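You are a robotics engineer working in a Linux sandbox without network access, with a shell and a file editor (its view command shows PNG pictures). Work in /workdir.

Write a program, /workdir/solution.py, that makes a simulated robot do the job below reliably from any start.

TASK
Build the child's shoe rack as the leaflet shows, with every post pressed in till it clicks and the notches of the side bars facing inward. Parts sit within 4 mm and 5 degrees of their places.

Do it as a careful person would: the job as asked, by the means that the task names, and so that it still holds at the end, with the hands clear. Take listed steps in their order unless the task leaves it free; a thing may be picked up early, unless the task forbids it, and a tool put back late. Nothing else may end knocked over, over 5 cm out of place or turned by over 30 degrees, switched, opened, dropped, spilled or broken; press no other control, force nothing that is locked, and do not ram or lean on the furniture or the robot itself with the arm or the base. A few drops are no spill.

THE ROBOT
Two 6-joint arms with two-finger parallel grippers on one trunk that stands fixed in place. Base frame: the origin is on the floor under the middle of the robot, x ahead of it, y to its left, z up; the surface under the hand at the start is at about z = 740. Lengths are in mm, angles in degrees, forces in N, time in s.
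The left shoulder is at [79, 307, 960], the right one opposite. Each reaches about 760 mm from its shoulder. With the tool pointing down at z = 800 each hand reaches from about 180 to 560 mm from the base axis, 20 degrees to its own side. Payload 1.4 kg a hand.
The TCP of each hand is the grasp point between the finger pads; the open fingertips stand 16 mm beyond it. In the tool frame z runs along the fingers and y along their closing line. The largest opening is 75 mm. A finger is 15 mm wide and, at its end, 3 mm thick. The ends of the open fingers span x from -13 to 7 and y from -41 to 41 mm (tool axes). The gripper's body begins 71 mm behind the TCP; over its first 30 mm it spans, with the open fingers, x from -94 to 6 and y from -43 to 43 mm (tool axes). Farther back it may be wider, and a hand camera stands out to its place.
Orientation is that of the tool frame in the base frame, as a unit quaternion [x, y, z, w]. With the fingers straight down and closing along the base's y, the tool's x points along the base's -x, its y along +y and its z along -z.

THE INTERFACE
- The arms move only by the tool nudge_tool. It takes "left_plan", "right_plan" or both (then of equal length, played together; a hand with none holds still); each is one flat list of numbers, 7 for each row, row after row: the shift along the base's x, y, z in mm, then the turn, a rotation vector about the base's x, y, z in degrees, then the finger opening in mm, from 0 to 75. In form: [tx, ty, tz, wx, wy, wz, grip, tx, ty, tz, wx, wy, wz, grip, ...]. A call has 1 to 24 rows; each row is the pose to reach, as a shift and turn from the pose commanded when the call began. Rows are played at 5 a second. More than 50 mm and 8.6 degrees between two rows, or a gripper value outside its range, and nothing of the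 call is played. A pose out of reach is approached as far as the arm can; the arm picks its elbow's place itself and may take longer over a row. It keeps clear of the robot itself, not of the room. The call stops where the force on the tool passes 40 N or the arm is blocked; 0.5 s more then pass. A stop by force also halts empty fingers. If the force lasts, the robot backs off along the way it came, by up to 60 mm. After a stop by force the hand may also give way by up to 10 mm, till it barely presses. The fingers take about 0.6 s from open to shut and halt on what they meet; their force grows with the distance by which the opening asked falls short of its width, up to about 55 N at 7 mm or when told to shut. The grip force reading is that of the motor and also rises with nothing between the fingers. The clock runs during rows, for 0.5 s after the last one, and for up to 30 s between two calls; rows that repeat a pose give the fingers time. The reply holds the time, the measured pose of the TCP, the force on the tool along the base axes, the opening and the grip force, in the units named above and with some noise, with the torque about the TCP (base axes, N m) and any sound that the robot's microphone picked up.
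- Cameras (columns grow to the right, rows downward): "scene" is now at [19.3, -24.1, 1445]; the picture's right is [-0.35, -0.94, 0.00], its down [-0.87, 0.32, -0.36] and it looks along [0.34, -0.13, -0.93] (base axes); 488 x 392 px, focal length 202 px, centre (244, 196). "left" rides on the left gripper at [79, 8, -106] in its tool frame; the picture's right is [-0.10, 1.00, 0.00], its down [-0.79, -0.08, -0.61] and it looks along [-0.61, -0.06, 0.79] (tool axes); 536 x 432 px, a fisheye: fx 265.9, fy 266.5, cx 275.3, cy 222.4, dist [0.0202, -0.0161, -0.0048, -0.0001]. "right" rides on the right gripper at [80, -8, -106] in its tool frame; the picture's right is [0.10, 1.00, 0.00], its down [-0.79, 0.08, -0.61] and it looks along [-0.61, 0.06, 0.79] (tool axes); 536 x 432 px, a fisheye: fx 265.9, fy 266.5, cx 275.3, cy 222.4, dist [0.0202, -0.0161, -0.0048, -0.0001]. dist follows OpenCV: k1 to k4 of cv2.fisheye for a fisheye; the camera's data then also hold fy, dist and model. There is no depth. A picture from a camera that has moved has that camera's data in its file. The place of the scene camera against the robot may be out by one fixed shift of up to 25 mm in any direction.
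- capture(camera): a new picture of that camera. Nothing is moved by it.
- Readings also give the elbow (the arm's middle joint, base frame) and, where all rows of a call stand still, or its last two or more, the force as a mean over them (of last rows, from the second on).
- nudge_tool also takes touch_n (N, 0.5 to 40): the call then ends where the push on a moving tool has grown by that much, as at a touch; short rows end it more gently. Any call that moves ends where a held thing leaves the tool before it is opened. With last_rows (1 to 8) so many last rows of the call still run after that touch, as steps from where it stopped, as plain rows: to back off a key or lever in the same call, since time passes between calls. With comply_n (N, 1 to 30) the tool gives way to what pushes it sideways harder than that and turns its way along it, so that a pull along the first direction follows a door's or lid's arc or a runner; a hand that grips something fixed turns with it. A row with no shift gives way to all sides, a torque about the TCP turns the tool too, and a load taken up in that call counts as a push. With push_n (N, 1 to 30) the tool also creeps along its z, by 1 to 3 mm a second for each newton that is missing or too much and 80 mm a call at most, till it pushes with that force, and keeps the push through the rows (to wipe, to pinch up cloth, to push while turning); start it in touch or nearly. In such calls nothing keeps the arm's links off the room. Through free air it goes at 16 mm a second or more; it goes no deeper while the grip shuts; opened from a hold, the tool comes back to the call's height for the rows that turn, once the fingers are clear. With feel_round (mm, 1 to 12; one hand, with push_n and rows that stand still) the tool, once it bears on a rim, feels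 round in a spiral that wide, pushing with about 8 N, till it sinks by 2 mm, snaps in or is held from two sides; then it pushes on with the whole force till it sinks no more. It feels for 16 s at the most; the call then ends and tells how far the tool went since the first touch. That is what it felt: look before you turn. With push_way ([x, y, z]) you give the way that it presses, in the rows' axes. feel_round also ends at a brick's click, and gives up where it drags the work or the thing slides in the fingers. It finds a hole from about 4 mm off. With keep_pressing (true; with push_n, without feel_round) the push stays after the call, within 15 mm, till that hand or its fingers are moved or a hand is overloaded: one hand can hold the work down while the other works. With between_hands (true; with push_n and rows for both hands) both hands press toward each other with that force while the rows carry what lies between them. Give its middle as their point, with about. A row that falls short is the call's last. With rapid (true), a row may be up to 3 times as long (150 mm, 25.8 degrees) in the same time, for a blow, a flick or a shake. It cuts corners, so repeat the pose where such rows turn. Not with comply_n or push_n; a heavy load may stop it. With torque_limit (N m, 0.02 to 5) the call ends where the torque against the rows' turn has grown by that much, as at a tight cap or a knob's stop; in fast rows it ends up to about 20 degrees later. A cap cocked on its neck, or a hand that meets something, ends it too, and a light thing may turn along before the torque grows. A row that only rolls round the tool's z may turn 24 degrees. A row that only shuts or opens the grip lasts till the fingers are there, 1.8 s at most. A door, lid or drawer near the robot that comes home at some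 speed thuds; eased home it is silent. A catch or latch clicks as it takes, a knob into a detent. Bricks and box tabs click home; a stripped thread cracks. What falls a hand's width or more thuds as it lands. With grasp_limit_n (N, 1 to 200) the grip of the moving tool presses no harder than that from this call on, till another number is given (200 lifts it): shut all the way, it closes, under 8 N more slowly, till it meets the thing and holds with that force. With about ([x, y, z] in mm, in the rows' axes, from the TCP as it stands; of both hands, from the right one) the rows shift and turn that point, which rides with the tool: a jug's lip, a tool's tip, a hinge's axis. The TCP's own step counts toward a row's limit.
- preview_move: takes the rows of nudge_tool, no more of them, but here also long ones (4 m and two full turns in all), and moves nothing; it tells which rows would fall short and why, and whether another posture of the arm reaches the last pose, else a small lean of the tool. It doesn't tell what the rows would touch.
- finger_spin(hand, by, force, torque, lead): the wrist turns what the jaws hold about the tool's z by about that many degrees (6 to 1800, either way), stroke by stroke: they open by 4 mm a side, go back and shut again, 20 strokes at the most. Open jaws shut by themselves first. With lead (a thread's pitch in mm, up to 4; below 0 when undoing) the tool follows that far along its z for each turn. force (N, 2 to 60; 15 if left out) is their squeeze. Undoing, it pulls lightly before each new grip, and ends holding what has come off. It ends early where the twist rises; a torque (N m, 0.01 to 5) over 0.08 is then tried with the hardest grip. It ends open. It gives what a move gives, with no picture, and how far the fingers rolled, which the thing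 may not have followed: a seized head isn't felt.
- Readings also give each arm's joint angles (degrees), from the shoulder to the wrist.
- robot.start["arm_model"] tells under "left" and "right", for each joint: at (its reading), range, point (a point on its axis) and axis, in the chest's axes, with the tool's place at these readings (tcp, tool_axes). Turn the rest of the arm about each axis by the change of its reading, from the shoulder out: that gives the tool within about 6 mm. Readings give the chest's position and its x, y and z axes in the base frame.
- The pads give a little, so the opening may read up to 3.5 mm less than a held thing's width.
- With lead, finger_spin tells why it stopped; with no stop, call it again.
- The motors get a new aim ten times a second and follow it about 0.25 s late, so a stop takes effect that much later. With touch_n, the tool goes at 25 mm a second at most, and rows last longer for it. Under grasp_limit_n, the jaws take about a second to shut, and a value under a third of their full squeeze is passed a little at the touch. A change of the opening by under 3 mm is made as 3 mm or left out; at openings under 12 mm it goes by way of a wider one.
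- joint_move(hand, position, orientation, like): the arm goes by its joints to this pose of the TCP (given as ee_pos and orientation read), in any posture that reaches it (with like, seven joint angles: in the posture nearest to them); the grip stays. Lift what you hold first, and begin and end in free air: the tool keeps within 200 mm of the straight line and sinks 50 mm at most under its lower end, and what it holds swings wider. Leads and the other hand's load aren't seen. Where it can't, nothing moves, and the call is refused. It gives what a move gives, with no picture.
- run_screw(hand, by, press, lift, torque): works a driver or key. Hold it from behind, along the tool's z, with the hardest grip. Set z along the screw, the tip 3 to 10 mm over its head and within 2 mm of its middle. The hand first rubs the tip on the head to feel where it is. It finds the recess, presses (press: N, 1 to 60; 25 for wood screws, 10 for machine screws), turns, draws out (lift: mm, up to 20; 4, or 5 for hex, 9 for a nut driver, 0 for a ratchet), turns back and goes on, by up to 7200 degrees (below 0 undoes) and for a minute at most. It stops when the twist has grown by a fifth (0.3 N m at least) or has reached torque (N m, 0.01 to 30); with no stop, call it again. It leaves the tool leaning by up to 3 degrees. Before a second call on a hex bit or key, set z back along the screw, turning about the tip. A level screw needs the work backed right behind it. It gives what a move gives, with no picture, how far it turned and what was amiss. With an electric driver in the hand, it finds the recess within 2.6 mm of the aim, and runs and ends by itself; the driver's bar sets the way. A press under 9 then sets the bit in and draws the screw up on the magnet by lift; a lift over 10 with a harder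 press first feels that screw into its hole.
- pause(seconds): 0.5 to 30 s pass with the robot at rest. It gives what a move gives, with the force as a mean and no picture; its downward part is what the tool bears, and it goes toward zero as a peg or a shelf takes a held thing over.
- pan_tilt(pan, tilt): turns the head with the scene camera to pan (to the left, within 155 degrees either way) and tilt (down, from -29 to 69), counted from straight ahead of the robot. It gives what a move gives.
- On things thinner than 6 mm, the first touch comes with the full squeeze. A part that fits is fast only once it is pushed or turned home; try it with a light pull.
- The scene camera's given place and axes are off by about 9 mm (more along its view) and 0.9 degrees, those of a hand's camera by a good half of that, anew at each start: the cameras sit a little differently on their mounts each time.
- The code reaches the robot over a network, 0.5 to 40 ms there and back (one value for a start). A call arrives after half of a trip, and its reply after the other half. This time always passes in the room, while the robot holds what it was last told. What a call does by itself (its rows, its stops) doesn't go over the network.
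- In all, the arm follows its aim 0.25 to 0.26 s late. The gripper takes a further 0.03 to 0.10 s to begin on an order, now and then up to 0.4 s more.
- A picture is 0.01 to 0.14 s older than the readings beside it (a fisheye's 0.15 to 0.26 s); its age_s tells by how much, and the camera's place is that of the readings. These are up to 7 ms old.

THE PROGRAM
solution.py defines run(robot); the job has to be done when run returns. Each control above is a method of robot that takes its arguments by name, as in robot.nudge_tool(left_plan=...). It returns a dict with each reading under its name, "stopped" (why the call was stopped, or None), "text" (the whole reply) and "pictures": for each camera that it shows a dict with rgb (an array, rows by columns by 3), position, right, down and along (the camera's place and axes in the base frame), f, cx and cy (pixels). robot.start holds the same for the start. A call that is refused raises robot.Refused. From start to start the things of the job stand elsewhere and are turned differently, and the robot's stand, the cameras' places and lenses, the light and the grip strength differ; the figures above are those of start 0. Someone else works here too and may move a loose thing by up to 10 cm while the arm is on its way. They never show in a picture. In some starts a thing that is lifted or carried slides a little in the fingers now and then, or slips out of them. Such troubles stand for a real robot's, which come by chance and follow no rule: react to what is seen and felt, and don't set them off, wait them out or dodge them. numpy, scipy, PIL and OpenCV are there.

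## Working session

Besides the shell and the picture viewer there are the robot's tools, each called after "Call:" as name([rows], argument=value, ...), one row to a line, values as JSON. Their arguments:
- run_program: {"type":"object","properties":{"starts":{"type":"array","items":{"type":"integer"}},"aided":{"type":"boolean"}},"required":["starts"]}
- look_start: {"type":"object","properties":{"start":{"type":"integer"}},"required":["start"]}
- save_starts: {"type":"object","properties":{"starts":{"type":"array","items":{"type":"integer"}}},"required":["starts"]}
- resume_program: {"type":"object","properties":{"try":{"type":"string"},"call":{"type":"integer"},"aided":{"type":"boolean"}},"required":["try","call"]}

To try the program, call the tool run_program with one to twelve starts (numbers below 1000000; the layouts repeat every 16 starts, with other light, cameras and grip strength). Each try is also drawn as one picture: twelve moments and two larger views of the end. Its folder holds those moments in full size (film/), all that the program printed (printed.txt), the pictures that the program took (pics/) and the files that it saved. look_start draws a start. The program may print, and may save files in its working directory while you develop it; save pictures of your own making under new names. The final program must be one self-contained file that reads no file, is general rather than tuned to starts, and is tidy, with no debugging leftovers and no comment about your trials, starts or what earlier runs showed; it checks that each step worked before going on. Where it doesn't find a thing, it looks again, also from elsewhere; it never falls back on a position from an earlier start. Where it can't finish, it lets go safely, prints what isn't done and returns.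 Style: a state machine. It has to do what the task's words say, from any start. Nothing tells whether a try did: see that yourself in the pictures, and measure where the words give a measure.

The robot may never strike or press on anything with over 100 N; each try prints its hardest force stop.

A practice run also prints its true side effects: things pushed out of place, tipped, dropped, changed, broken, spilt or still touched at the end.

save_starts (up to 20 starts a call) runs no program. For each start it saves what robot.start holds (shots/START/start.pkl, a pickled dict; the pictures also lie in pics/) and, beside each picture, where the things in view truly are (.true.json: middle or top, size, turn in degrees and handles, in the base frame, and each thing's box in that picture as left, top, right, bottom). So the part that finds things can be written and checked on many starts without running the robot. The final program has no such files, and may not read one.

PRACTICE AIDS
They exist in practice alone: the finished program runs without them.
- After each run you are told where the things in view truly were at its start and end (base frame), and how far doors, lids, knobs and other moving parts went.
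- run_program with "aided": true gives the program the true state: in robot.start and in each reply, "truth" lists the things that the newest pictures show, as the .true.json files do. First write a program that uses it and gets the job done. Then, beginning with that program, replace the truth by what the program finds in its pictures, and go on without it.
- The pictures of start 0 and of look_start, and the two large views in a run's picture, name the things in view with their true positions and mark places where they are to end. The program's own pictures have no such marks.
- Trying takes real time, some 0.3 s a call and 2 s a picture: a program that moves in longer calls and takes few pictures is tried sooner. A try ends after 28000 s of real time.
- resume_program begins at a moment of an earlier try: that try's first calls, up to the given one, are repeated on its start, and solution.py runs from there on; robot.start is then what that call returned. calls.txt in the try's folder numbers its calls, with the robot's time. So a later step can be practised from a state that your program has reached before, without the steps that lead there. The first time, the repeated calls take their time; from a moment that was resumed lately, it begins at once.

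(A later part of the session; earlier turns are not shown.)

Call:
run_program(starts=[412,413,414,415,416,417,418,419,420,421,422,423])

```text
start 412: the program ran to its end; ended at 972 s after 659 calls; force stops 0; side effects: none; picture: runs/039_start412/film.png
truly, at the start (base frame, mm): bottom shelf middle [351.0, 36.0, 753.0], turned 96.0 degrees; middle side bar middle [273.0, 462.0, 760.0], turned 21.0 degrees; middle side bar middle [236.0, 295.0, 760.0], turned 91.0 degrees; rack rail middle [316.0, -216.0, 758.0], turned 0.0 degrees; rack rail middle [316.0, -256.0, 758.0], turned 0.0 degrees; rack rail middle [316.0, -296.0, 758.0], turned 0.0 degrees; top side bar middle [257.0, 347.0, 759.0], turned -87.0 degrees; top side bar middle [270.0, 242.0, 759.0], turned 90.0 degrees; rack rail middle [316.0, -336.0, 758.0], turned 0.0 degrees; rack rail middle [316.0, -376.0, 758.0], turned 0.0 degrees; rack rail middle [315.0, -416.0, 758.0], turned 0.0 degrees; rack post middle [401.0, 416.0, 807.0], turned -90.0 degrees; rack post middle [402.0, 366.0, 807.0], turned -90.0 degrees; rack post middle [402.0, 316.0, 807.0], turned -90.0 degrees; rack post middle [402.0, 266.0, 807.0], turned -90.0 degrees; rack post middle [451.0, 416.0, 807.0], turned -90.0 degrees
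truly, at the end (base frame, mm): bottom shelf middle [351.0, 36.0, 753.0], turned 96.0 degrees; middle side bar middle [334.0, 191.0, 868.0], turned -84.0 degrees; middle side bar middle [367.0, -118.0, 868.0], turned 96.0 degrees; rack rail middle [311.0, 30.0, 874.0], turned 96.0 degrees; rack rail middle [391.0, 39.0, 874.0], turned 96.0 degrees; rack rail middle [311.0, 29.0, 996.0], turned 96.0 degrees; top side bar middle [367.0, -119.0, 989.0], turned 96.0 degrees; top side bar middle [335.0, 192.0, 989.0], turned -84.0 degrees; rack rail middle [350.0, 34.0, 996.0], turned 96.0 degrees; rack rail middle [351.0, 35.0, 874.0], turned 96.0 degrees; rack rail middle [390.0, 41.0, 996.0], turned 96.0 degrees; rack post middle [296.0, -126.0, 807.0], turned 156.0 degrees; rack post middle [262.0, 183.0, 807.0], turned 156.0 degrees; rack post middle [439.0, -110.0, 807.0], turned -129.0 degrees; rack post middle [263.0, 183.0, 929.0], turned -113.0 degrees; rack post middle [406.0, 199.0, 929.0], turned -143.0 degrees
lower near right post, fit: the post and its seat are not seen well enough
lower near right post, fit: the post and its seat are not seen well enough
The rack is built.

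start 413: the program ran to its end; ended at 999 s after 658 calls; force stops 0; side effects: none; picture: runs/039_start413/film.png
truly, at the start (base frame, mm): bottom shelf middle [487.0, -35.0, 753.0], turned -91.0 degrees; middle side bar middle [409.0, 396.0, 760.0], turned -98.0 degrees; middle side bar middle [417.0, 204.0, 760.0], turned 98.0 degrees; rack rail middle [471.0, -276.0, 758.0], turned -1.0 degrees; rack rail middle [470.0, -316.0, 758.0], turned -1.0 degrees; rack rail middle [469.0, -356.0, 758.0], turned -1.0 degrees; top side bar middle [387.0, 326.0, 759.0], turned -88.0 degrees; top side bar middle [347.0, -8.0, 759.0], turned -16.0 degrees; rack rail middle [468.0, -396.0, 758.0], turned -1.0 degrees; rack rail middle [467.0, -436.0, 758.0], turned -1.0 degrees; rack rail middle [466.0, -476.0, 758.0], turned -1.0 degrees; rack post middle [556.0, 348.0, 807.0], turned -76.0 degrees; rack post middle [568.0, 300.0, 807.0], turned -76.0 degrees; rack post middle [580.0, 251.0, 807.0], turned -76.0 degrees; rack post middle [592.0, 202.0, 807.0], turned -76.0 degrees; rack post middle [605.0, 360.0, 807.0], turned -76.0 degrees
truly, at the end (base frame, mm): bottom shelf middle [488.0, -35.0, 753.0], turned -91.0 degrees; middle side bar middle [490.0, 120.0, 868.0], turned -91.0 degrees; middle side bar middle [485.0, -191.0, 868.0], turned 89.0 degrees; rack rail middle [527.0, -39.0, 996.0], turned 89.0 degrees; rack rail middle [448.0, -34.0, 874.0], turned 89.0 degrees; rack rail middle [447.0, -36.0, 996.0], turned 89.0 degrees; top side bar middle [490.0, 120.0, 989.0], turned -91.0 degrees; top side bar middle [485.0, -192.0, 989.0], turned 89.0 degrees; rack rail middle [487.0, -38.0, 996.0], turned 89.0 degrees;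 rack rail middle [487.0, -37.0, 874.0], turned 89.0 degrees; rack rail middle [527.0, -36.0, 874.0], turned 89.0 degrees; rack post middle [557.0, -192.0, 807.0], turned 135.0 degrees; rack post middle [418.0, 121.0, 807.0], turned -76.0 degrees; rack post middle [413.0, -189.0, 807.0], turned -105.0 degrees; rack post middle [562.0, 119.0, 929.0], turned -91.0 degrees; rack post middle [557.0, -193.0, 929.0], turned 88.0 degrees
lower near right post: stopped in row 6 (left hand): the arm was blocked; the commanded pose is now the measured one
upper near right post: stopped in row 6 (left hand): the arm was blocked; the commanded pose is now the measured one
The rack is built.

start 414: the program ran to its end; ended at 1001 s after 645 calls; force stops 0; side effects: none; picture: runs/039_start414/film.png
truly, at the start (base frame, mm): bottom shelf middle [438.0, 10.0, 753.0], turned -91.0 degrees; middle side bar middle [616.0, 365.0, 760.0], turned -178.0 degrees; middle side bar middle [353.0, 330.0, 760.0], turned 83.0 degrees; rack rail middle [417.0, -222.0, 758.0], turned 0.0 degrees; rack rail middle [417.0, -262.0, 758.0], turned 0.0 degrees; rack rail middle [418.0, -302.0, 758.0], turned 0.0 degrees; top side bar middle [363.0, 391.0, 759.0], turned -96.0 degrees; top side bar middle [370.0, 215.0, 759.0], turned 86.0 degrees; rack rail middle [418.0, -342.0, 758.0], turned 0.0 degrees; rack rail middle [418.0, -382.0, 758.0], turned 0.0 degrees; rack rail middle [418.0, -422.0, 758.0], turned 0.0 degrees; rack post middle [496.0, 401.0, 807.0], turned -84.0 degrees; rack post middle [501.0, 351.0, 807.0], turned -84.0 degrees; rack post middle [506.0, 301.0, 807.0], turned -84.0 degrees; rack post middle [511.0, 251.0, 807.0], turned -84.0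 degrees; rack post middle [546.0, 406.0, 807.0], turned -84.0 degrees
truly, at the end (base frame, mm): bottom shelf middle [438.0, 10.0, 753.0], turned -91.0 degrees; middle side bar middle [441.0, 165.0, 868.0], turned -91.0 degrees; middle side bar middle [434.0, -145.0, 868.0], turned 89.0 degrees; rack rail middle [477.0, 9.0, 874.0], turned 89.0 degrees; rack rail middle [438.0, 9.0, 874.0], turned 89.0 degrees; rack rail middle [397.0, 10.0, 996.0], turned 89.0 degrees; top side bar middle [440.0, 166.0, 989.0], turned -91.0 degrees; top side bar middle [435.0, -146.0, 989.0], turned 89.0 degrees; rack rail middle [437.0, 9.0, 996.0], turned 89.0 degrees; rack rail middle [397.0, 10.0, 874.0], turned 89.0 degrees; rack rail middle [477.0, 11.0, 996.0], turned 89.0 degrees; rack post middle [369.0, 167.0, 929.0], turned -151.0 degrees; rack post middle [506.0, -146.0, 929.0], turned 103.0 degrees; rack post middle [513.0, 164.0, 929.0], turned -135.0 degrees; rack post middle [362.0, -144.0, 929.0], turned -61.0 degrees; rack post middle [513.0, 163.0, 807.0], turned -151.0 degrees
lower far right post: stopped in row 6 (left hand): the arm was blocked; the commanded pose is now the measured one
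upper far left post, pick: the left arm finds no free way
The rack is built.

start 415: the program ran to its end; ended at 970 s after 634 calls; force stops 0; side effects: none; picture: runs/039_start415/film.png
truly, at the start (base frame, mm): bottom shelf middle [375.0, 3.0, 753.0], turned -80.0 degrees; middle side bar middle [278.0, 487.0, 760.0], turned -53.0 degrees; middle side bar middle [310.0, 297.0, 760.0], turned 109.0 degrees; rack rail middle [364.0, -230.0, 758.0], turned 1.0 degrees; rack rail middle [364.0, -270.0, 758.0], turned 1.0 degrees; rack rail middle [365.0, -310.0, 758.0], turned 1.0 degrees; top side bar middle [321.0, 384.0, 759.0], turned 87.0 degrees; top side bar middle [321.0, 222.0, 759.0], turned 92.0 degrees; rack rail middle [365.0, -350.0, 758.0], turned 1.0 degrees; rack rail middle [366.0, -390.0, 758.0], turned 1.0 degrees; rack rail middle [367.0, -430.0, 758.0], turned 1.0 degrees; rack post middle [497.0, 386.0, 807.0], turned -105.0 degrees; rack post middle [484.0, 338.0, 807.0], turned -105.0 degrees; rack post middle [470.0, 290.0, 807.0], turned -105.0 degrees; rack post middle [457.0, 241.0, 807.0], turned -105.0 degrees; rack post middle [545.0, 373.0, 807.0], turned -105.0 degrees
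truly, at the end (base frame, mm): bottom shelf middle [375.0, 3.0, 753.0], turned -80.0 degrees; middle side bar middle [349.0, 155.0, 868.0], turned -80.0 degrees; middle side bar middle [401.0, -150.0, 868.0], turned 100.0 degrees; rack rail middle [375.0, 2.0, 874.0], turned 100.0 degrees; rack rail middle [414.0, 9.0, 874.0], turned 99.0 degrees; rack rail middle [336.0, -5.0, 996.0], turned 99.0 degrees; top side bar middle [349.0, 156.0, 989.0], turned -80.0 degrees; top side bar middle [401.0, -151.0, 989.0], turned 100.0 degrees; rack rail middle [375.0, 2.0, 996.0], turned 99.0 degrees; rack rail middle [335.0, -5.0, 874.0], turned 100.0 degrees; rack rail middle [414.0, 8.0, 996.0], turned 99.0 degrees; rack post middle [330.0, -162.0, 807.0], turned 129.0 degrees; rack post middle [278.0, 144.0, 807.0], turned -95.0 degrees; rack post middle [472.0, -138.0, 807.0], turned 144.0 degrees; rack post middle [420.0, 168.0, 807.0], turned -155.0 degrees; rack post middle [472.0, -138.0, 929.0], turned -65.0 degrees
lower far right post: stopped in row 6 (left hand): the arm was blocked; the commanded pose is now the measured one
upper far right post: stopped in row 6 (left hand): the arm was blocked; the commanded pose is now the measured one
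The rack is built.

start 416: the program ran to its end; ended at 1093 s after 732 calls; force stops 0; side effects: none; picture: runs/039_start416/film.png
truly, at the start (base frame, mm): bottom shelf middle [357.0, -115.0, 753.0], turned -89.0 degrees; middle side bar middle [251.0, 298.0, 760.0], turned -92.0 degrees; middle side bar middle [241.0, 139.0, 760.0], turned 96.0 degrees; rack rail middle [325.0, -359.0, 758.0], turned 0.0 degrees; rack rail middle [325.0, -399.0, 758.0], turned 0.0 degrees; rack rail middle [325.0, -439.0, 758.0], turned 0.0 degrees; top side bar middle [241.0, 203.0, 759.0], turned -85.0 degrees; top side bar middle [287.0, 86.0, 759.0], turned 88.0 degrees; rack rail middle [325.0, -479.0, 758.0], turned 0.0 degrees; rack rail middle [325.0, -519.0, 758.0], turned 0.0 degrees; rack rail middle [325.0, -559.0, 758.0], turned 0.0 degrees; rack post middle [415.0, 274.0, 807.0], turned -87.0 degrees; rack post middle [417.0, 224.0, 807.0], turned -87.0 degrees; rack post middle [420.0, 174.0, 807.0], turned -87.0 degrees; rack post middle [422.0, 124.0, 807.0], turned -87.0 degrees; rack post middle [465.0, 276.0, 807.0], turned -87.0 degrees
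truly, at the end (base frame, mm): bottom shelf middle [357.0, -115.0, 753.0], turned -89.0 degrees; middle side bar middle [355.0, 40.0, 868.0], turned -89.0 degrees; middle side bar middle [359.0, -271.0, 868.0], turned 91.0 degrees; rack rail middle [357.0, -115.0, 874.0], turned 91.0 degrees; rack rail middle [397.0, -114.0, 874.0], turned 91.0 degrees; rack rail middle [357.0, -115.0, 996.0], turned 91.0 degrees; top side bar middle [359.0, -271.0, 989.0], turned 91.0 degrees; top side bar middle [355.0, 41.0, 989.0], turned -89.0 degrees; rack rail middle [317.0, -116.0, 996.0], turned 91.0 degrees; rack rail middle [317.0, -115.0, 874.0], turned 91.0 degrees; rack rail middle [397.0, -116.0, 996.0], turned 91.0 degrees; rack post middle [427.0, 41.0, 807.0], turned -150.0 degrees; rack post middle [283.0, 38.0, 807.0], turned 167.0 degrees; rack post middle [288.0, -272.0, 807.0], turned -28.0 degrees; rack post middle [432.0, -269.0, 807.0], turned -134.0 degrees; rack post middle [427.0, 41.0, 929.0], turned -134.0 degrees
lower near left post, fit: the post and its seat are not seen well enough
right middle bar, fit: the robot would not follow the way
right middle bar, pick: the fingers have not closed on the middle bar as expected
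right middle bar, pick: the middle bar has been moved
The rack is built.

start 417: the program ran to its end; ended at 951 s after 630 calls; force stops 0; side effects: none; picture: runs/039_start417/film.png
truly, at the start (base frame, mm): bottom shelf middle [392.0, 93.0, 753.0], turned -88.0 degrees; middle side bar middle [281.0, 538.0, 760.0], turned 18.0 degrees; middle side bar middle [299.0, 392.0, 760.0], turned 92.0 degrees; rack rail middle [371.0, -144.0, 758.0], turned -1.0 degrees; rack rail middle [370.0, -184.0, 758.0], turned -1.0 degrees; rack rail middle [369.0, -224.0, 758.0], turned -1.0 degrees; top side bar middle [379.0, 509.0, 759.0], turned 178.0 degrees; top side bar middle [320.0, 292.0, 759.0], turned 90.0 degrees; rack rail middle [369.0, -264.0, 758.0], turned -1.0 degrees; rack rail middle [368.0, -304.0, 758.0], turned -1.0 degrees; rack rail middle [368.0, -344.0, 758.0], turned -1.0 degrees; rack post middle [486.0, 472.0, 807.0], turned -102.0 degrees; rack post middle [475.0, 423.0, 807.0], turned -102.0 degrees; rack post middle [465.0, 374.0, 807.0], turned -102.0 degrees; rack post middle [454.0, 325.0, 807.0], turned -102.0 degrees; rack post middle [535.0, 461.0, 807.0], turned -102.0 degrees
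truly, at the end (base frame, mm): bottom shelf middle [392.0, 93.0, 753.0], turned -88.0 degrees; middle side bar middle [387.0, 248.0, 868.0], turned -88.0 degrees; middle side bar middle [396.0, -62.0, 868.0], turned 92.0 degrees; rack rail middle [352.0, 91.0, 874.0], turned 92.0 degrees; rack rail middle [432.0, 94.0, 996.0], turned 92.0 degrees; rack rail middle [352.0, 89.0, 996.0], turned 92.0 degrees; top side bar middle [397.0, -63.0, 989.0], turned 92.0 degrees; top side bar middle [388.0, 249.0, 989.0], turned -88.0 degrees; rack rail middle [392.0, 93.0, 996.0], turned 92.0 degrees; rack rail middle [432.0, 93.0, 874.0], turned 92.0 degrees; rack rail middle [392.0, 92.0, 874.0], turned 92.0 degrees; rack post middle [468.0, -60.0, 929.0], turned 122.0 degrees; rack post middle [315.0, 246.0, 807.0], turned -103.0 degrees; rack post middle [469.0, -60.0, 807.0], turned -118.0 degrees; rack post middle [459.0, 250.0, 807.0], turned -88.0 degrees; rack post middle [324.0, -65.0, 929.0], turned -133.0 degrees
lower near right post, fit: the post and its seat are not seen well enough
The rack is built.

start 418: the program ran to its end; ended at 1067 s after 682 calls; force stops 0; side effects: none; picture: runs/039_start418/film.png
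truly, at the start (base frame, mm): bottom shelf middle [369.0, 33.0, 753.0], turned -86.0 degrees; middle side bar middle [289.0, 489.0, 760.0], turned 66.0 degrees; middle side bar middle [244.0, 280.0, 760.0], turned 72.0 degrees; rack rail middle [324.0, -202.0, 758.0], turned -2.0 degrees; rack rail middle [323.0, -242.0, 758.0], turned -2.0 degrees; rack rail middle [322.0, -282.0, 758.0], turned -2.0 degrees; top side bar middle [242.0, 396.0, 759.0], turned -85.0 degrees; top side bar middle [214.0, 43.0, 759.0], turned -1.0 degrees; rack rail middle [321.0, -322.0, 758.0], turned -2.0 degrees; rack rail middle [319.0, -362.0, 758.0], turned -2.0 degrees; rack rail middle [318.0, -402.0, 758.0], turned -2.0 degrees; rack post middle [440.0, 428.0, 807.0], turned -98.0 degrees; rack post middle [433.0, 379.0, 807.0], turned -98.0 degrees; rack post middle [427.0, 329.0, 807.0], turned -98.0 degrees; rack post middle [420.0, 280.0, 807.0], turned -98.0 degrees; rack post middle [490.0, 421.0, 807.0], turned -98.0 degrees
truly, at the end (base frame, mm): bottom shelf middle [369.0, 33.0, 753.0], turned -86.0 degrees; middle side bar middle [359.0, 187.0, 868.0], turned -86.0 degrees; middle side bar middle [378.0, -122.0, 868.0], turned 94.0 degrees; rack rail middle [409.0, 33.0, 996.0], turned 93.0 degrees; rack rail middle [329.0, 29.0, 874.0], turned 94.0 degrees; rack rail middle [329.0, 27.0, 996.0], turned 93.0 degrees; top side bar middle [378.0, -124.0, 989.0], turned 94.0 degrees; top side bar middle [360.0, 188.0, 989.0], turned -86.0 degrees; rack rail middle [369.0, 31.0, 996.0], turned 93.0 degrees; rack rail middle [409.0, 34.0, 874.0], turned 93.0 degrees; rack rail middle [369.0, 32.0, 874.0], turned 93.0 degrees; rack post middle [307.0, -127.0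, 807.0], turned -176.0 degrees; rack post middle [287.0, 183.0, 807.0], turned -101.0 degrees; rack post middle [451.0, -117.0, 807.0], turned -131.0 degrees; rack post middle [307.0, -127.0, 929.0], turned -87.0 degrees; rack post middle [287.0, 183.0, 929.0], turned 152.0 degrees
lower near right post, fit: the post and its seat are not seen well enough
lower near right post, fit: the post and its seat are not seen well enough
lower near right post, fit: the post and its seat are not seen well enough
upper far right post: stopped in row 9 (left hand): the arm was blocked; the commanded pose is now the measured one
The rack is built.

start 419: the program ran to its end; ended at 1227 s after 773 calls; force stops 0; side effects: none; picture: runs/039_start419/film.png
truly, at the start (base frame, mm): bottom shelf middle [451.0, -72.0, 753.0], turned -100.0 degrees; middle side bar middle [449.0, 381.0, 760.0], turned 29.0 degrees; middle side bar middle [415.0, 199.0, 760.0], turned 97.0 degrees; rack rail middle [475.0, -309.0, 758.0], turned 0.0 degrees; rack rail middle [475.0, -349.0, 758.0], turned 0.0 degrees; rack rail middle [475.0, -389.0, 758.0], turned 0.0 degrees; top side bar middle [677.0, 175.0, 759.0], turned -10.0 degrees; top side bar middle [414.0, 143.0, 759.0], turned 88.0 degrees; rack rail middle [475.0, -429.0, 758.0], turned 0.0 degrees; rack rail middle [475.0, -469.0, 758.0], turned 0.0 degrees; rack rail middle [475.0, -509.0, 758.0], turned 0.0 degrees; rack post middle [560.0, 310.0, 807.0], turned -92.0 degrees; rack post middle [558.0, 260.0, 807.0], turned -92.0 degrees; rack post middle [556.0, 210.0, 807.0], turned -92.0 degrees; rack post middle [554.0, 160.0, 807.0], turned -92.0 degrees; rack post middle [609.0, 308.0,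 807.0], turned -92.0 degrees
truly, at the end (base frame, mm): bottom shelf middle [451.0, -71.0, 753.0], turned -101.0 degrees; middle side bar middle [479.0, 81.0, 868.0], turned -101.0 degrees; middle side bar middle [422.0, -224.0, 868.0], turned 79.0 degrees; rack rail middle [489.0, -80.0, 996.0], turned 79.0 degrees; rack rail middle [490.0, -80.0, 874.0], turned 79.0 degrees; rack rail middle [411.0, -66.0, 996.0], turned 79.0 degrees; top side bar middle [480.0, 82.0, 989.0], turned -100.0 degrees; top side bar middle [422.0, -225.0, 989.0], turned 79.0 degrees; rack rail middle [450.0, -74.0, 996.0], turned 79.0 degrees; rack rail middle [450.0, -73.0, 874.0], turned 79.0 degrees; rack rail middle [411.0, -65.0, 874.0], turned 79.0 degrees; rack post middle [550.0, 68.0, 807.0], turned -147.0 degrees; rack post middle [408.0, 94.0, 807.0], turned -85.0 degrees; rack post middle [351.0, -210.0, 807.0], turned -130.0 degrees; rack post middle [493.0, -237.0, 807.0], turned -40.0 degrees; rack post middle [550.0, 69.0, 929.0], turned -100.0 degrees
right middle bar, fit: stopped in row 13 (right hand): the held thing left the tool; the commanded pose is now the measured one
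right middle bar, recover: the middle bar has slipped out of the fingers
right middle bar, pick: the fingers have not closed on the middle bar as expected
right middle bar, pick: stopped in row 7 (right hand): the held thing left the tool; the commanded pose is now the measured one
right middle bar, recover: the middle bar has slipped out of the fingers
left top bar, pick: the fingers have not closed on the top bar as expected
left top bar, pick: the fingers have not closed on the top bar as expected
left top bar, pick: the fingers have not closed on the top bar as expected
The rack is built.

start 420: the program ran to its end; ended at 1010 s after 665 calls; force stops 0; side effects: none; picture: runs/039_start420/film.png
truly, at the start (base frame, mm): bottom shelf middle [447.0, -34.0, 753.0], turned -98.0 degrees; middle side bar middle [379.0, 434.0, 760.0], turned 153.0 degrees; middle side bar middle [388.0, 208.0, 760.0], turned 83.0 degrees; rack rail middle [475.0, -259.0, 758.0], turned 0.0 degrees; rack rail middle [475.0, -299.0, 758.0], turned 0.0 degrees; rack rail middle [475.0, -339.0, 758.0], turned 0.0 degrees; top side bar middle [421.0, 300.0, 759.0], turned -93.0 degrees; top side bar middle [590.0, 407.0, 759.0], turned -93.0 degrees; rack rail middle [475.0, -379.0, 758.0], turned 0.0 degrees; rack rail middle [475.0, -419.0, 758.0], turned 0.0 degrees; rack rail middle [475.0, -459.0, 758.0], turned 0.0 degrees; rack post middle [566.0, 336.0, 807.0], turned -90.0 degrees; rack post middle [566.0, 286.0, 807.0], turned -90.0 degrees; rack post middle [566.0, 236.0, 807.0], turned -90.0 degrees; rack post middle [566.0, 186.0, 807.0], turned -90.0 degrees; rack post middle [616.0, 336.0, 807.0], turned -90.0 degrees
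truly, at the end (base frame, mm): bottom shelf middle [447.0, -34.0, 753.0], turned -98.0 degrees; middle side bar middle [424.0, -188.0, 868.0], turned 82.0 degrees; middle side bar middle [470.0, 119.0, 868.0], turned -99.0 degrees; rack rail middle [446.0, -34.0, 996.0], turned 82.0 degrees; rack rail middle [486.0, -41.0, 874.0], turned 81.0 degrees; rack rail middle [407.0, -31.0, 996.0], turned 81.0 degrees; top side bar middle [424.0, -189.0, 989.0], turned 82.0 degrees; top side bar middle [470.0, 120.0, 989.0], turned -99.0 degrees; rack rail middle [486.0, -41.0, 996.0], turned 82.0 degrees; rack rail middle [447.0, -35.0, 874.0], turned 81.0 degrees; rack rail middle [408.0, -30.0, 874.0], turned 81.0 degrees; rack post middle [541.0, 109.0, 807.0], turned -39.0 degrees; rack post middle [496.0, -198.0, 807.0], turned 128.0 degrees; rack post middle [398.0, 130.0, 807.0], turned -129.0 degrees; rack post middle [353.0, -177.0, 807.0], turned -158.0 degrees; rack post middle [541.0, 109.0, 929.0], turned -114.0 degrees
The rack is built.

start 421: the program ran to its end; ended at 1055 s after 705 calls; force stops 0; side effects: none; picture: runs/039_start421/film.png
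truly, at the start (base frame, mm): bottom shelf middle [317.0, -78.0, 753.0], turned -106.0 degrees; middle side bar middle [240.0, 380.0, 760.0], turned 159.0 degrees; middle side bar middle [246.0, 206.0, 760.0], turned 90.0 degrees; rack rail middle [325.0, -309.0, 758.0], turned 0.0 degrees; rack rail middle [325.0, -349.0, 758.0], turned 0.0 degrees; rack rail middle [325.0, -389.0, 758.0], turned 0.0 degrees; top side bar middle [271.0, 262.0, 759.0], turned -94.0 degrees; top side bar middle [261.0, 150.0, 759.0], turned -85.0 degrees; rack rail middle [325.0, -429.0, 758.0], turned 0.0 degrees; rack rail middle [325.0, -469.0, 758.0], turned 0.0 degrees; rack rail middle [325.0, -509.0, 758.0], turned 0.0 degrees; rack post middle [458.0, 329.0, 807.0], turned -104.0 degrees; rack post middle [445.0, 280.0, 807.0], turned -104.0 degrees; rack post middle [433.0, 232.0, 807.0], turned -104.0 degrees; rack post middle [421.0, 183.0, 807.0], turned -104.0 degrees; rack post middle [506.0, 317.0, 807.0], turned -104.0 degrees
truly, at the end (base frame, mm): bottom shelf middle [317.0, -78.0, 753.0], turned -106.0 degrees; middle side bar middle [274.0, -227.0, 868.0], turned 74.0 degrees; middle side bar middle [360.0, 71.0, 868.0], turned -106.0 degrees; rack rail middle [354.0, -91.0, 996.0], turned 74.0 degrees; rack rail middle [355.0, -90.0, 874.0], turned 74.0 degrees; rack rail middle [277.0, -68.0, 996.0], turned 74.0 degrees; top side bar middle [360.0, 71.0, 989.0], turned -106.0 degrees; top side bar middle [273.0, -228.0, 989.0], turned 74.0 degrees; rack rail middle [316.0, -80.0, 996.0], turned 74.0 degrees; rack rail middle [317.0, -79.0, 874.0], turned 74.0 degrees; rack rail middle [278.0, -68.0, 874.0], turned 74.0 degrees; rack post middle [429.0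, 51.0, 929.0], turned -106.0 degrees; rack post middle [205.0, -207.0, 807.0], turned -16.0 degrees; rack post middle [291.0, 91.0, 807.0], turned -105.0 degrees; rack post middle [204.0, -207.0, 929.0], turned 164.0 degrees; rack post middle [291.0, 91.0, 929.0], turned 149.0 degrees
The rack is built.

start 422: the program ran to its end; ended at 1023 s after 684 calls; force stops 0; side effects: none; picture: runs/039_start422/film.png
truly, at the start (base frame, mm): bottom shelf middle [494.0, 57.0, 753.0], turned -91.0 degrees; middle side bar middle [428.0, 493.0, 760.0], turned 84.0 degrees; middle side bar middle [331.0, 82.0, 760.0], turned 167.0 degrees; rack rail middle [475.0, -159.0, 758.0], turned 0.0 degrees; rack rail middle [475.0, -199.0, 758.0], turned 0.0 degrees; rack rail middle [475.0, -239.0, 758.0], turned 0.0 degrees; top side bar middle [393.0, 428.0, 759.0], turned -97.0 degrees; top side bar middle [399.0, 326.0, 759.0], turned -64.0 degrees; rack rail middle [475.0, -279.0, 758.0], turned 0.0 degrees; rack rail middle [475.0, -319.0, 758.0], turned 0.0 degrees; rack rail middle [475.0, -359.0, 758.0], turned 0.0 degrees; rack post middle [571.0, 427.0, 807.0], turned -90.0 degrees; rack post middle [571.0, 377.0, 807.0], turned -90.0 degrees; rack post middle [571.0, 327.0, 807.0], turned -90.0 degrees; rack post middle [571.0, 277.0, 807.0], turned -90.0 degrees; rack post middle [621.0, 427.0, 807.0], turned -90.0 degrees
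truly, at the end (base frame, mm): bottom shelf middle [493.0, 57.0, 753.0], turned -91.0 degrees; middle side bar middle [489.0, -99.0, 868.0], turned 89.0 degrees; middle side bar middle [497.0, 212.0, 868.0], turned -91.0 degrees; rack rail middle [494.0, 55.0, 996.0], turned 88.0 degrees; rack rail middle [453.0, 59.0, 874.0], turned 88.0 degrees; rack rail middle [453.0, 55.0, 996.0], turned 88.0 degrees; top side bar middle [498.0, 213.0, 989.0], turned -91.0 degrees; top side bar middle [489.0, -100.0, 989.0], turned 89.0 degrees; rack rail middle [534.0, 56.0, 996.0], turned 88.0 degrees; rack rail middle [533.0, 55.0, 874.0], turned 89.0 degrees; rack rail middle [493.0, 58.0, 874.0], turned 88.0 degrees; rack post middle [418.0, -96.0, 807.0], turned -106.0 degrees; rack post middle [425.0, 214.0, 807.0], turned -91.0 degrees; rack post middle [562.0, -100.0, 807.0], turned 178.0 degrees; rack post middle [569.0, 211.0, 929.0], turned -106.0 degrees; rack post middle [425.0, 214.0, 929.0], turned -152.0 degrees
lower far left post, fit: the post and its seat are not seen well enough
upper far left post, fit: the post and its seat are not seen well enough
The rack is built.

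start 423: the program ran to its end; ended at 1052 s after 716 calls; force stops 0; side effects: none; picture: runs/039_start423/film.png
truly, at the start (base frame, mm): bottom shelf middle [424.0, -10.0, 753.0], turned -86.0 degrees; middle side bar middle [275.0, 436.0, 760.0], turned -180.0 degrees; middle side bar middle [320.0, 252.0, 760.0], turned 90.0 degrees; rack rail middle [272.0, -37.0, 746.0], turned -89.0 degrees; rack rail middle [375.0, -299.0, 758.0], turned 0.0 degrees; rack rail middle [375.0, -339.0, 758.0], turned 0.0 degrees; top side bar middle [301.0, 304.0, 759.0], turned -86.0 degrees; top side bar middle [332.0, 209.0, 759.0], turned 91.0 degrees; rack rail middle [375.0, -379.0, 758.0], turned 0.0 degrees; rack rail middle [375.0, -419.0, 758.0], turned 0.0 degrees; rack rail middle [375.0, -459.0, 758.0], turned 0.0 degrees; rack post middle [483.0, 396.0, 807.0], turned -95.0 degrees; rack post middle [478.0, 346.0, 807.0], turned -95.0 degrees; rack post middle [473.0, 297.0, 807.0], turned -95.0 degrees; rack post middle [468.0, 247.0, 807.0], turned -95.0 degrees; rack post middle [532.0, 391.0, 807.0], turned -95.0 degrees
truly, at the end (base frame, mm): bottom shelf middle [424.0, -10.0, 753.0], turned -86.0 degrees; middle side bar middle [434.0, -165.0, 868.0], turned 94.0 degrees; middle side bar middle [414.0, 145.0, 868.0], turned -86.0 degrees; rack rail middle [385.0, -14.0, 996.0], turned -86.0 degrees; rack rail middle [464.0, -8.0, 874.0], turned 93.0 degrees; rack rail middle [424.0, -12.0, 996.0], turned 93.0 degrees; top side bar middle [434.0, -166.0, 989.0], turned 94.0 degrees; top side bar middle [415.0, 145.0, 989.0], turned -86.0 degrees; rack rail middle [464.0, -7.0, 996.0], turned 93.0 degrees; rack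 rail middle [424.0, -11.0, 874.0], turned 93.0 degrees; rack rail middle [384.0, -14.0, 874.0], turned 93.0 degrees; rack post middle [362.0, -169.0, 807.0], turned -132.0 degrees; rack post middle [342.0, 140.0, 807.0], turned -131.0 degrees; rack post middle [506.0, -160.0, 807.0], turned 79.0 degrees; rack post middle [362.0, -170.0, 929.0], turned -102.0 degrees; rack post middle [342.0, 140.0, 929.0], turned -147.0 degrees
lower near right post, fit: the post and its seat are not seen well enough
upper near right post: stopped in row 7 (left hand): the arm was blocked; the commanded pose is now the measured one
The rack is built.
```

```bash
cd /workdir; cat dev/t124.py | head -30; ls runs/039_start413 runs/039_start413/film; python -c "
import cv2,numpy as np,glob
a=[]
for s in range(412,424):
    im=cv2.imread(f'runs/039_start{s}/film.png'); a.append(im)
print(a[0].shape)"
```

```text
from common import *
import glob
seats=[s for st in leaflet() for s in st]
for f in sorted(glob.glob('/workdir/runs/%s_*'%sys.argv[1])):
    ts=sorted(glob.glob(f+'/snaps/truth*.pkl'),key=number); S=true_shelves(f); out={}
    for a in ts:
        T=S[number(a)]
        if T is None: continue
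        for x in pickle.load(open(a,'rb')):
            k=NAMES.get(x['name'])
            if k in (None,SHELF): continue
            p=apply(inv(T),x['centre'])
            for s in seats:
                d=p-middle(k,s.pose)
                if s.kind is k and norm(d)<8: out[s.name]=d
    g=lambda n,i=0: out.get(n,[np.nan]*3)[i]
    print(f[-7:],'bars',np.array([g('left middle bar'),g('right middle bar'),g('left top bar'),g('right top bar')]).round(1),'rails',np.array([g(f'{l} {r} rail') for l in('lower','upper') for r in('far','middle','near')]).round(1),'y',np.array([g(f'{l} {r} rail',1) for l in('lower','upper') for r in('far','middle','near')]).round(1))
print(x)
runs/039_start413:
calls.txt
film
film.png
pics
printed.txt
solution.py

runs/039_start413/film:
00_0s.png
01_29s.png
02_77s.png
03_112s.png
04_158s.png
05_225s.png
06_349s.png
07_491s.png
08_611s.png
09_717s.png
10_886s.png
11_999s.png
(1000, 1280, 3)
```

View /workdir/runs/039_start419/film.png

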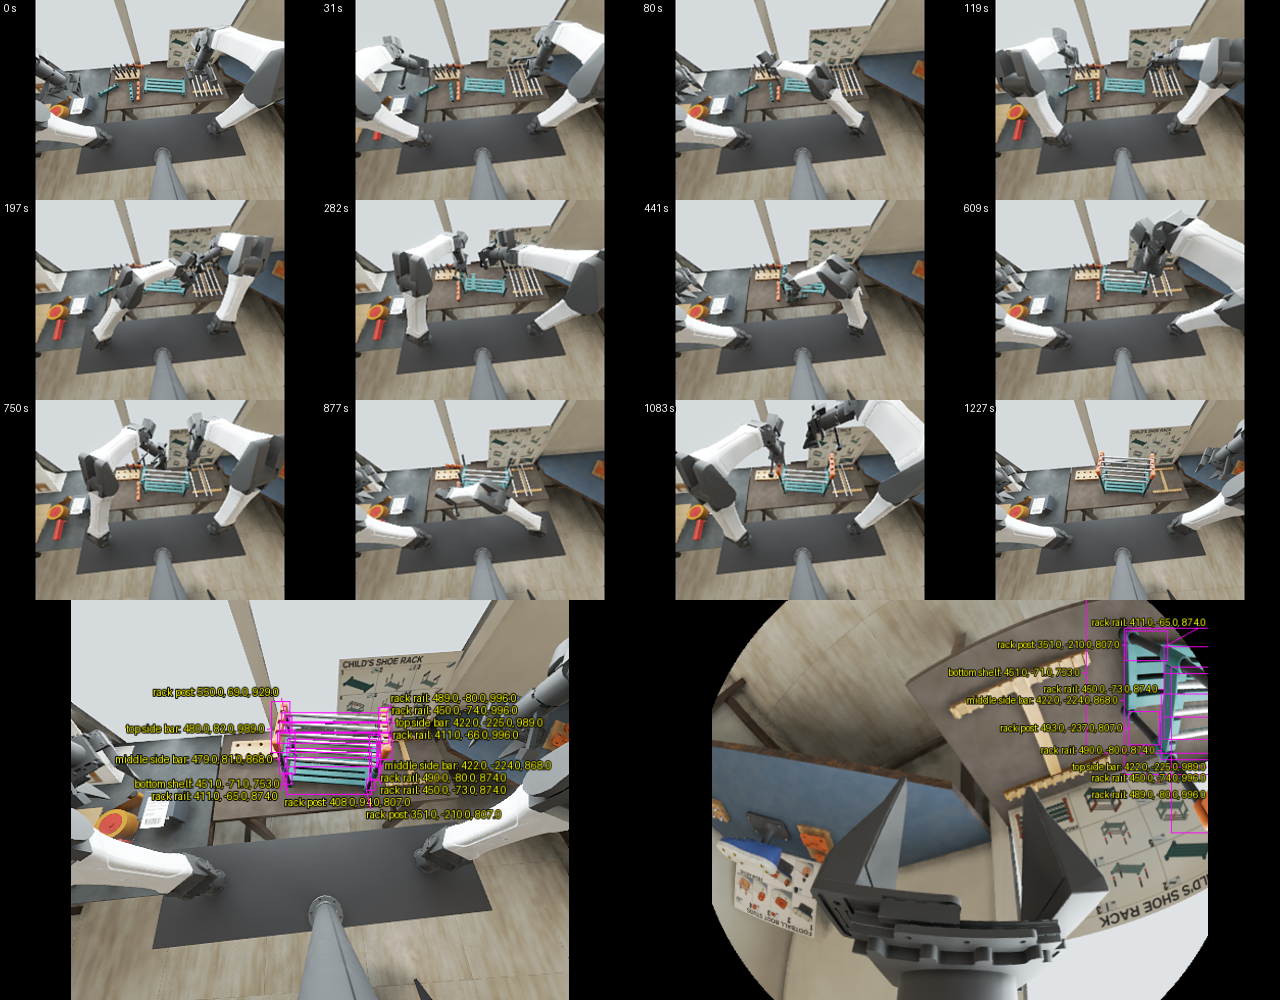

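```bash
cd /workdir; cat > dev/t160.py <<'EOF'
import numpy as np
R={412:((351,36,-84),[(334,191),(367,-118)],[(335,192),(367,-119)],[(311,30),(391,39),(351,35)],[(311,29),(350,34),(390,41)]),
413:((488,-35,-91),[(490,120),(485,-191)],[(490,120),(485,-192)],[(448,-34),(487,-37),(527,-36)],[(527,-39),(447,-36),(487,-38)]),
414:((438,10,-91),[(441,165),(434,-145)],[(440,166),(435,-146)],[(477,9),(438,9),(397,10)],[(397,10),(437,9),(477,11)]),
415:((375,3,-80),[(349,155),(401,-150)],[(349,156),(401,-151)],[(375,2),(414,9),(335,-5)],[(336,-5),(375,2),(414,8)]),
416:((357,-115,-89),[(355,40),(359,-271)],[(355,41),(359,-271)],[(357,-115),(397,-114),(317,-115)],[(357,-115),(317,-116),(397,-116)]),
417:((392,93,-88),[(387,248),(396,-62)],[(388,249),(397,-63)],[(352,91),(432,93),(392,92)],[(432,94),(352,89),(392,93)]),
418:((369,33,-86),[(359,187),(378,-122)],[(360,188),(378,-124)],[(329,29),(409,34),(369,32)],[(409,33),(329,27),(369,31)]),
419:((451,-71,-101),[(479,81),(422,-224)],[(480,82),(422,-225)],[(490,-80),(450,-73),(411,-65)],[(489,-80),(411,-66),(450,-74)]),
420:((447,-34,-98),[(470,119),(424,-188)],[(470,120),(424,-189)],[(486,-41),(447,-35),(408,-30)],[(446,-34),(407,-31),(486,-41)]),
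421:((317,-78,-106),[(360,71),(274,-227)],[(360,71),(273,-228)],[(355,-90),(317,-79),(278,-68)],[(354,-91),(277,-68),(316,-80)]),
422:((493,57,-91),[(497,212),(489,-99)],[(498,213),(489,-100)],[(453,59),(533,55),(493,58)],[(494,55),(453,55),(534,56)]),
423:((424,-10,-86),[(414,145),(434,-165)],[(415,145),(434,-166)],[(464,-8),(424,-11),(384,-14)],[(385,-14),(424,-12),(464,-7)])}
np.set_printoptions(precision=1,suppress=True,linewidth=200)
for s,(sh,mb,tb,lo,up) in R.items():
    u=np.subtract(*mb); u=u/np.linalg.norm(u); M=np.array([u,[-u[1],u[0]]]); f=lambda P:(np.array(P)-sh[:2])@M.T
    b=np.vstack([f(mb),f(tb)])-[[155,0],[-155,0]]*2; r=np.vstack([f(sorted(lo)),f(sorted(up))]); r[:,1]-=np.round(r[:,1]/40.5)*40.5
    print(s,'bars',b[:,0],'rails x',r[:,0],'y',r[:,1],'worst %.1f'%np.linalg.norm(np.vstack([b,r]),axis=1).max())
EOF
python dev/t160.py; cd dev; for r in 033; do timeout 60 python t124.py $r 2>&1 | cut -d"]" -f6-7 | head -12; done; for s in 301 306 304 7; do sed -n '/lay: lower far/,$p' ../runs/038_start$s/trace.txt | grep -B14 "secure:" | grep "rows" | tail -5 | cut -c1-90; echo; done | head -24
```

```text
412 bars [ 0.9  0.2  1.8 -0.8] rails x [-1.7 -1.  -1.3 -2.7 -1.9  0.8] y [-0.1  0.1  0.4  0.   1.2  1.2] worst 2.7
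413 bars [ 0. -1.  0. -2.] rails x [ 0.4 -2.  -0.4 -1.7 -3.  -3.4] y [-0.5  1.   1.5  0.5  1.   1.4] worst 3.7
414 bars [ 0.  -0.1  1.  -1. ] rails x [-0.9 -1.  -0.1 -0.9 -1.   1.9] y [ 0.5 -0.   1.5  0.5  1.   1.5] worst 2.4
415 bars [-0.8 -0.2  0.2 -1.2] rails x [-1.2 -1.  -0.6 -1.3 -1.  -1.6] y [ 0.3  0.2  1.  -0.7  0.2  1.2] worst 2.0
416 bars [ 0. -1.  1. -1.] rails x [ 0.5  0.   0.5 -0.5  0.  -1.5] y [-0.5  0.   0.5 -0.5  0.   0.5] worst 1.6
417 bars [ 0.1 -0.1  1.1 -1.1] rails x [-0.8 -1.  -1.2 -2.8  0.  -0.2] y [-0.5  0.   0.5 -0.4  0.   0.5] worst 2.9
418 bars [-0.7 -0.3  0.3 -2.3] rails x [-1.5 -1.  -1.5 -3.5 -2.  -2.5] y [-0.3  0.1  0.5 -0.2  0.1  0.6] worst 3.5
419 bars [-0.4 -0.7  0.7 -1.7] rails x [-1.5 -2.1 -1.7 -2.4 -3.1 -1.9] y [-0.1  0.6  0.5 -0.3  0.4  1.5] worst 3.2
420 bars [-0.3 -0.7  0.7 -1.7] rails x [-1.8 -1.  -1.1 -3.  -0.1 -1.1] y [-1.3 -0.1  0.9 -0.5  1.   0.9] worst 3.0
421 bars [ 0.1 -0.1  0.1 -1.3] rails x [-1.2 -1.  -1.  -1.5 -2.2 -2.2] y [-0.3 -0.3  0.7  0.7  0.4  1.3] worst 2.6
422 bars [ 0.1 -1.1  1.1 -2.1] rails x [ 1.   1.  -1.  -3.  -2.   0.1] y [-0.5  0.   0.5 -0.6 -1.1 -0.5] worst 3.1
423 bars [ 0.3 -0.3  0.3 -1.3] rails x [-1.4 -1.  -0.6 -1.5 -2.   0.4] y [-0.3  0.1  0.5 -1.3  0.1  0.4] worst 2.0











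      #431 t=652 right 5 rows [439.8 -31.3 882.7] F [-4.3 -6.  -0.5] w 10.7 stops so far: 
      #432 t=654 right 6 rows [439.3 -30.7 880.8] F [2.1 1.7 9.8] w 10.7 stops so far: 1
      #433 t=656 right 6 rows [438.5 -29.9 879.4] F [ 2.   1.9 14.7] w 10.7 stops so far: 
      #434 t=657 right 4 rows [440.1 -31.  883.9] F [2.9 3.4 3.3] w 10.7 stops so far: 1
      #435 t=658 right 5 rows [439.7 -30.4 883.7] F [-4.6 -4.2 -1.3] w 10.7 stops so far: 

      #449 t=686 right 5 rows [315.7  38.9 883.8] F [-2.4 -6.6  0.2] w 10.9 stops so far: 
      #450 t=688 right 6 rows [315.   39.5 882.3] F [ 0.9 -1.2  9.4] w 10.9 stops so far: 
      #451 t=689 right 6 rows [314.4  39.7 880.9] F [-0.8 -0.3 13.3] w 10.9 stops so far: 
      #452 t=691 right 4 rows [316.6  38.6 884.9] F [0.5 1.4 2.9] w 10.9 stops so far: 1, 
      #453 t=692 right 5 rows [315.1  40.2 884.9] F [-1.1 -5.6  0.3] w 10.9 stops so far: 

      #425 t=648 right 5 rows [ 320.  -121.7  882.8] F [-3.8 -4.7  1. ] w 10.9 
      #426 t=650 right 6 rows [ 318.9 -121.1  881.9] F [ 0.4 -0.9  8.1] w 10.9 
      #427 t=651 right 6 rows [ 318.8 -121.2  881.5] F [ 0.5  0.1 14.3] w 10.9 
      #428 t=653 right 4 rows [ 320.  -122.4  883. ] F [-0.6 -1.1  0.6] w 10.9 
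      #429 t=654 right 5 rows [ 317.6 -118.9  884.2] F [-2.8 -3.6 -2.4] w 10.9 

      #448 t=686 right 5 rows [383.4 -21.1 881.4] F [-2.5 -4.2  0.3] w 10.8 
      #449 t=688 right 6 rows [382.6 -21.1 879.9] F [0.9 0.4 8.3] w 10.8 
      #450 t=690 right 6 rows [381.9 -21.2 879.5] F [ 2.8  2.8 15.6] w 10.8 
      #451 t=691 right 4 rows [384.  -21.3 881.5] F [0.9 0.6 2. ] w 10.8 
      #452 t=692 right 5 rows [382.5 -17.3 881.7] F [-3.4 -5.6 -1.5] w 10.8 
```

```bash
cd /workdir; sed -i 's/touch + 2.8, 0, 2/touch + 4.8, 0, 2/' src/h_job.py; python build.py solution.py; cp solution.py sol_040.py; diff sol_039.py solution.py; head -22 solution.py; grep -n -i "trial\|debug\|start [0-9]\|earlier run\|truth\|TODO" solution.py; python -c "import solution"
```

```text
2724c2724
<                 arm.shove(self.goal(place, [touch + 2.8, 0, 2]))
---
>                 arm.shove(self.goal(place, [touch + 4.8, 0, 2]))
"""Builds the child's shoe rack with two soft arms and their hand cameras.

Lengths are in mm, forces in N and angles in radians unless a name or a call says degrees.
Poses are 4 x 4 matrices in the base frame; small changes of pose are twists (shift, turn).
"""
import collections
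import contextlib
import functools
import itertools
import re

import cv2
import numpy as np
from scipy.ndimage import gaussian_filter1d, maximum_filter, uniform_filter1d
from scipy.optimize import linear_sum_assignment
from scipy.sparse.csgraph import dijkstra
from scipy.spatial.transform import Rotation

HANDS = ("left", "right")
OTHER = {"left": "right", "right": "left"}
TABLE = 740.0
DEG = np.pi / 180
```

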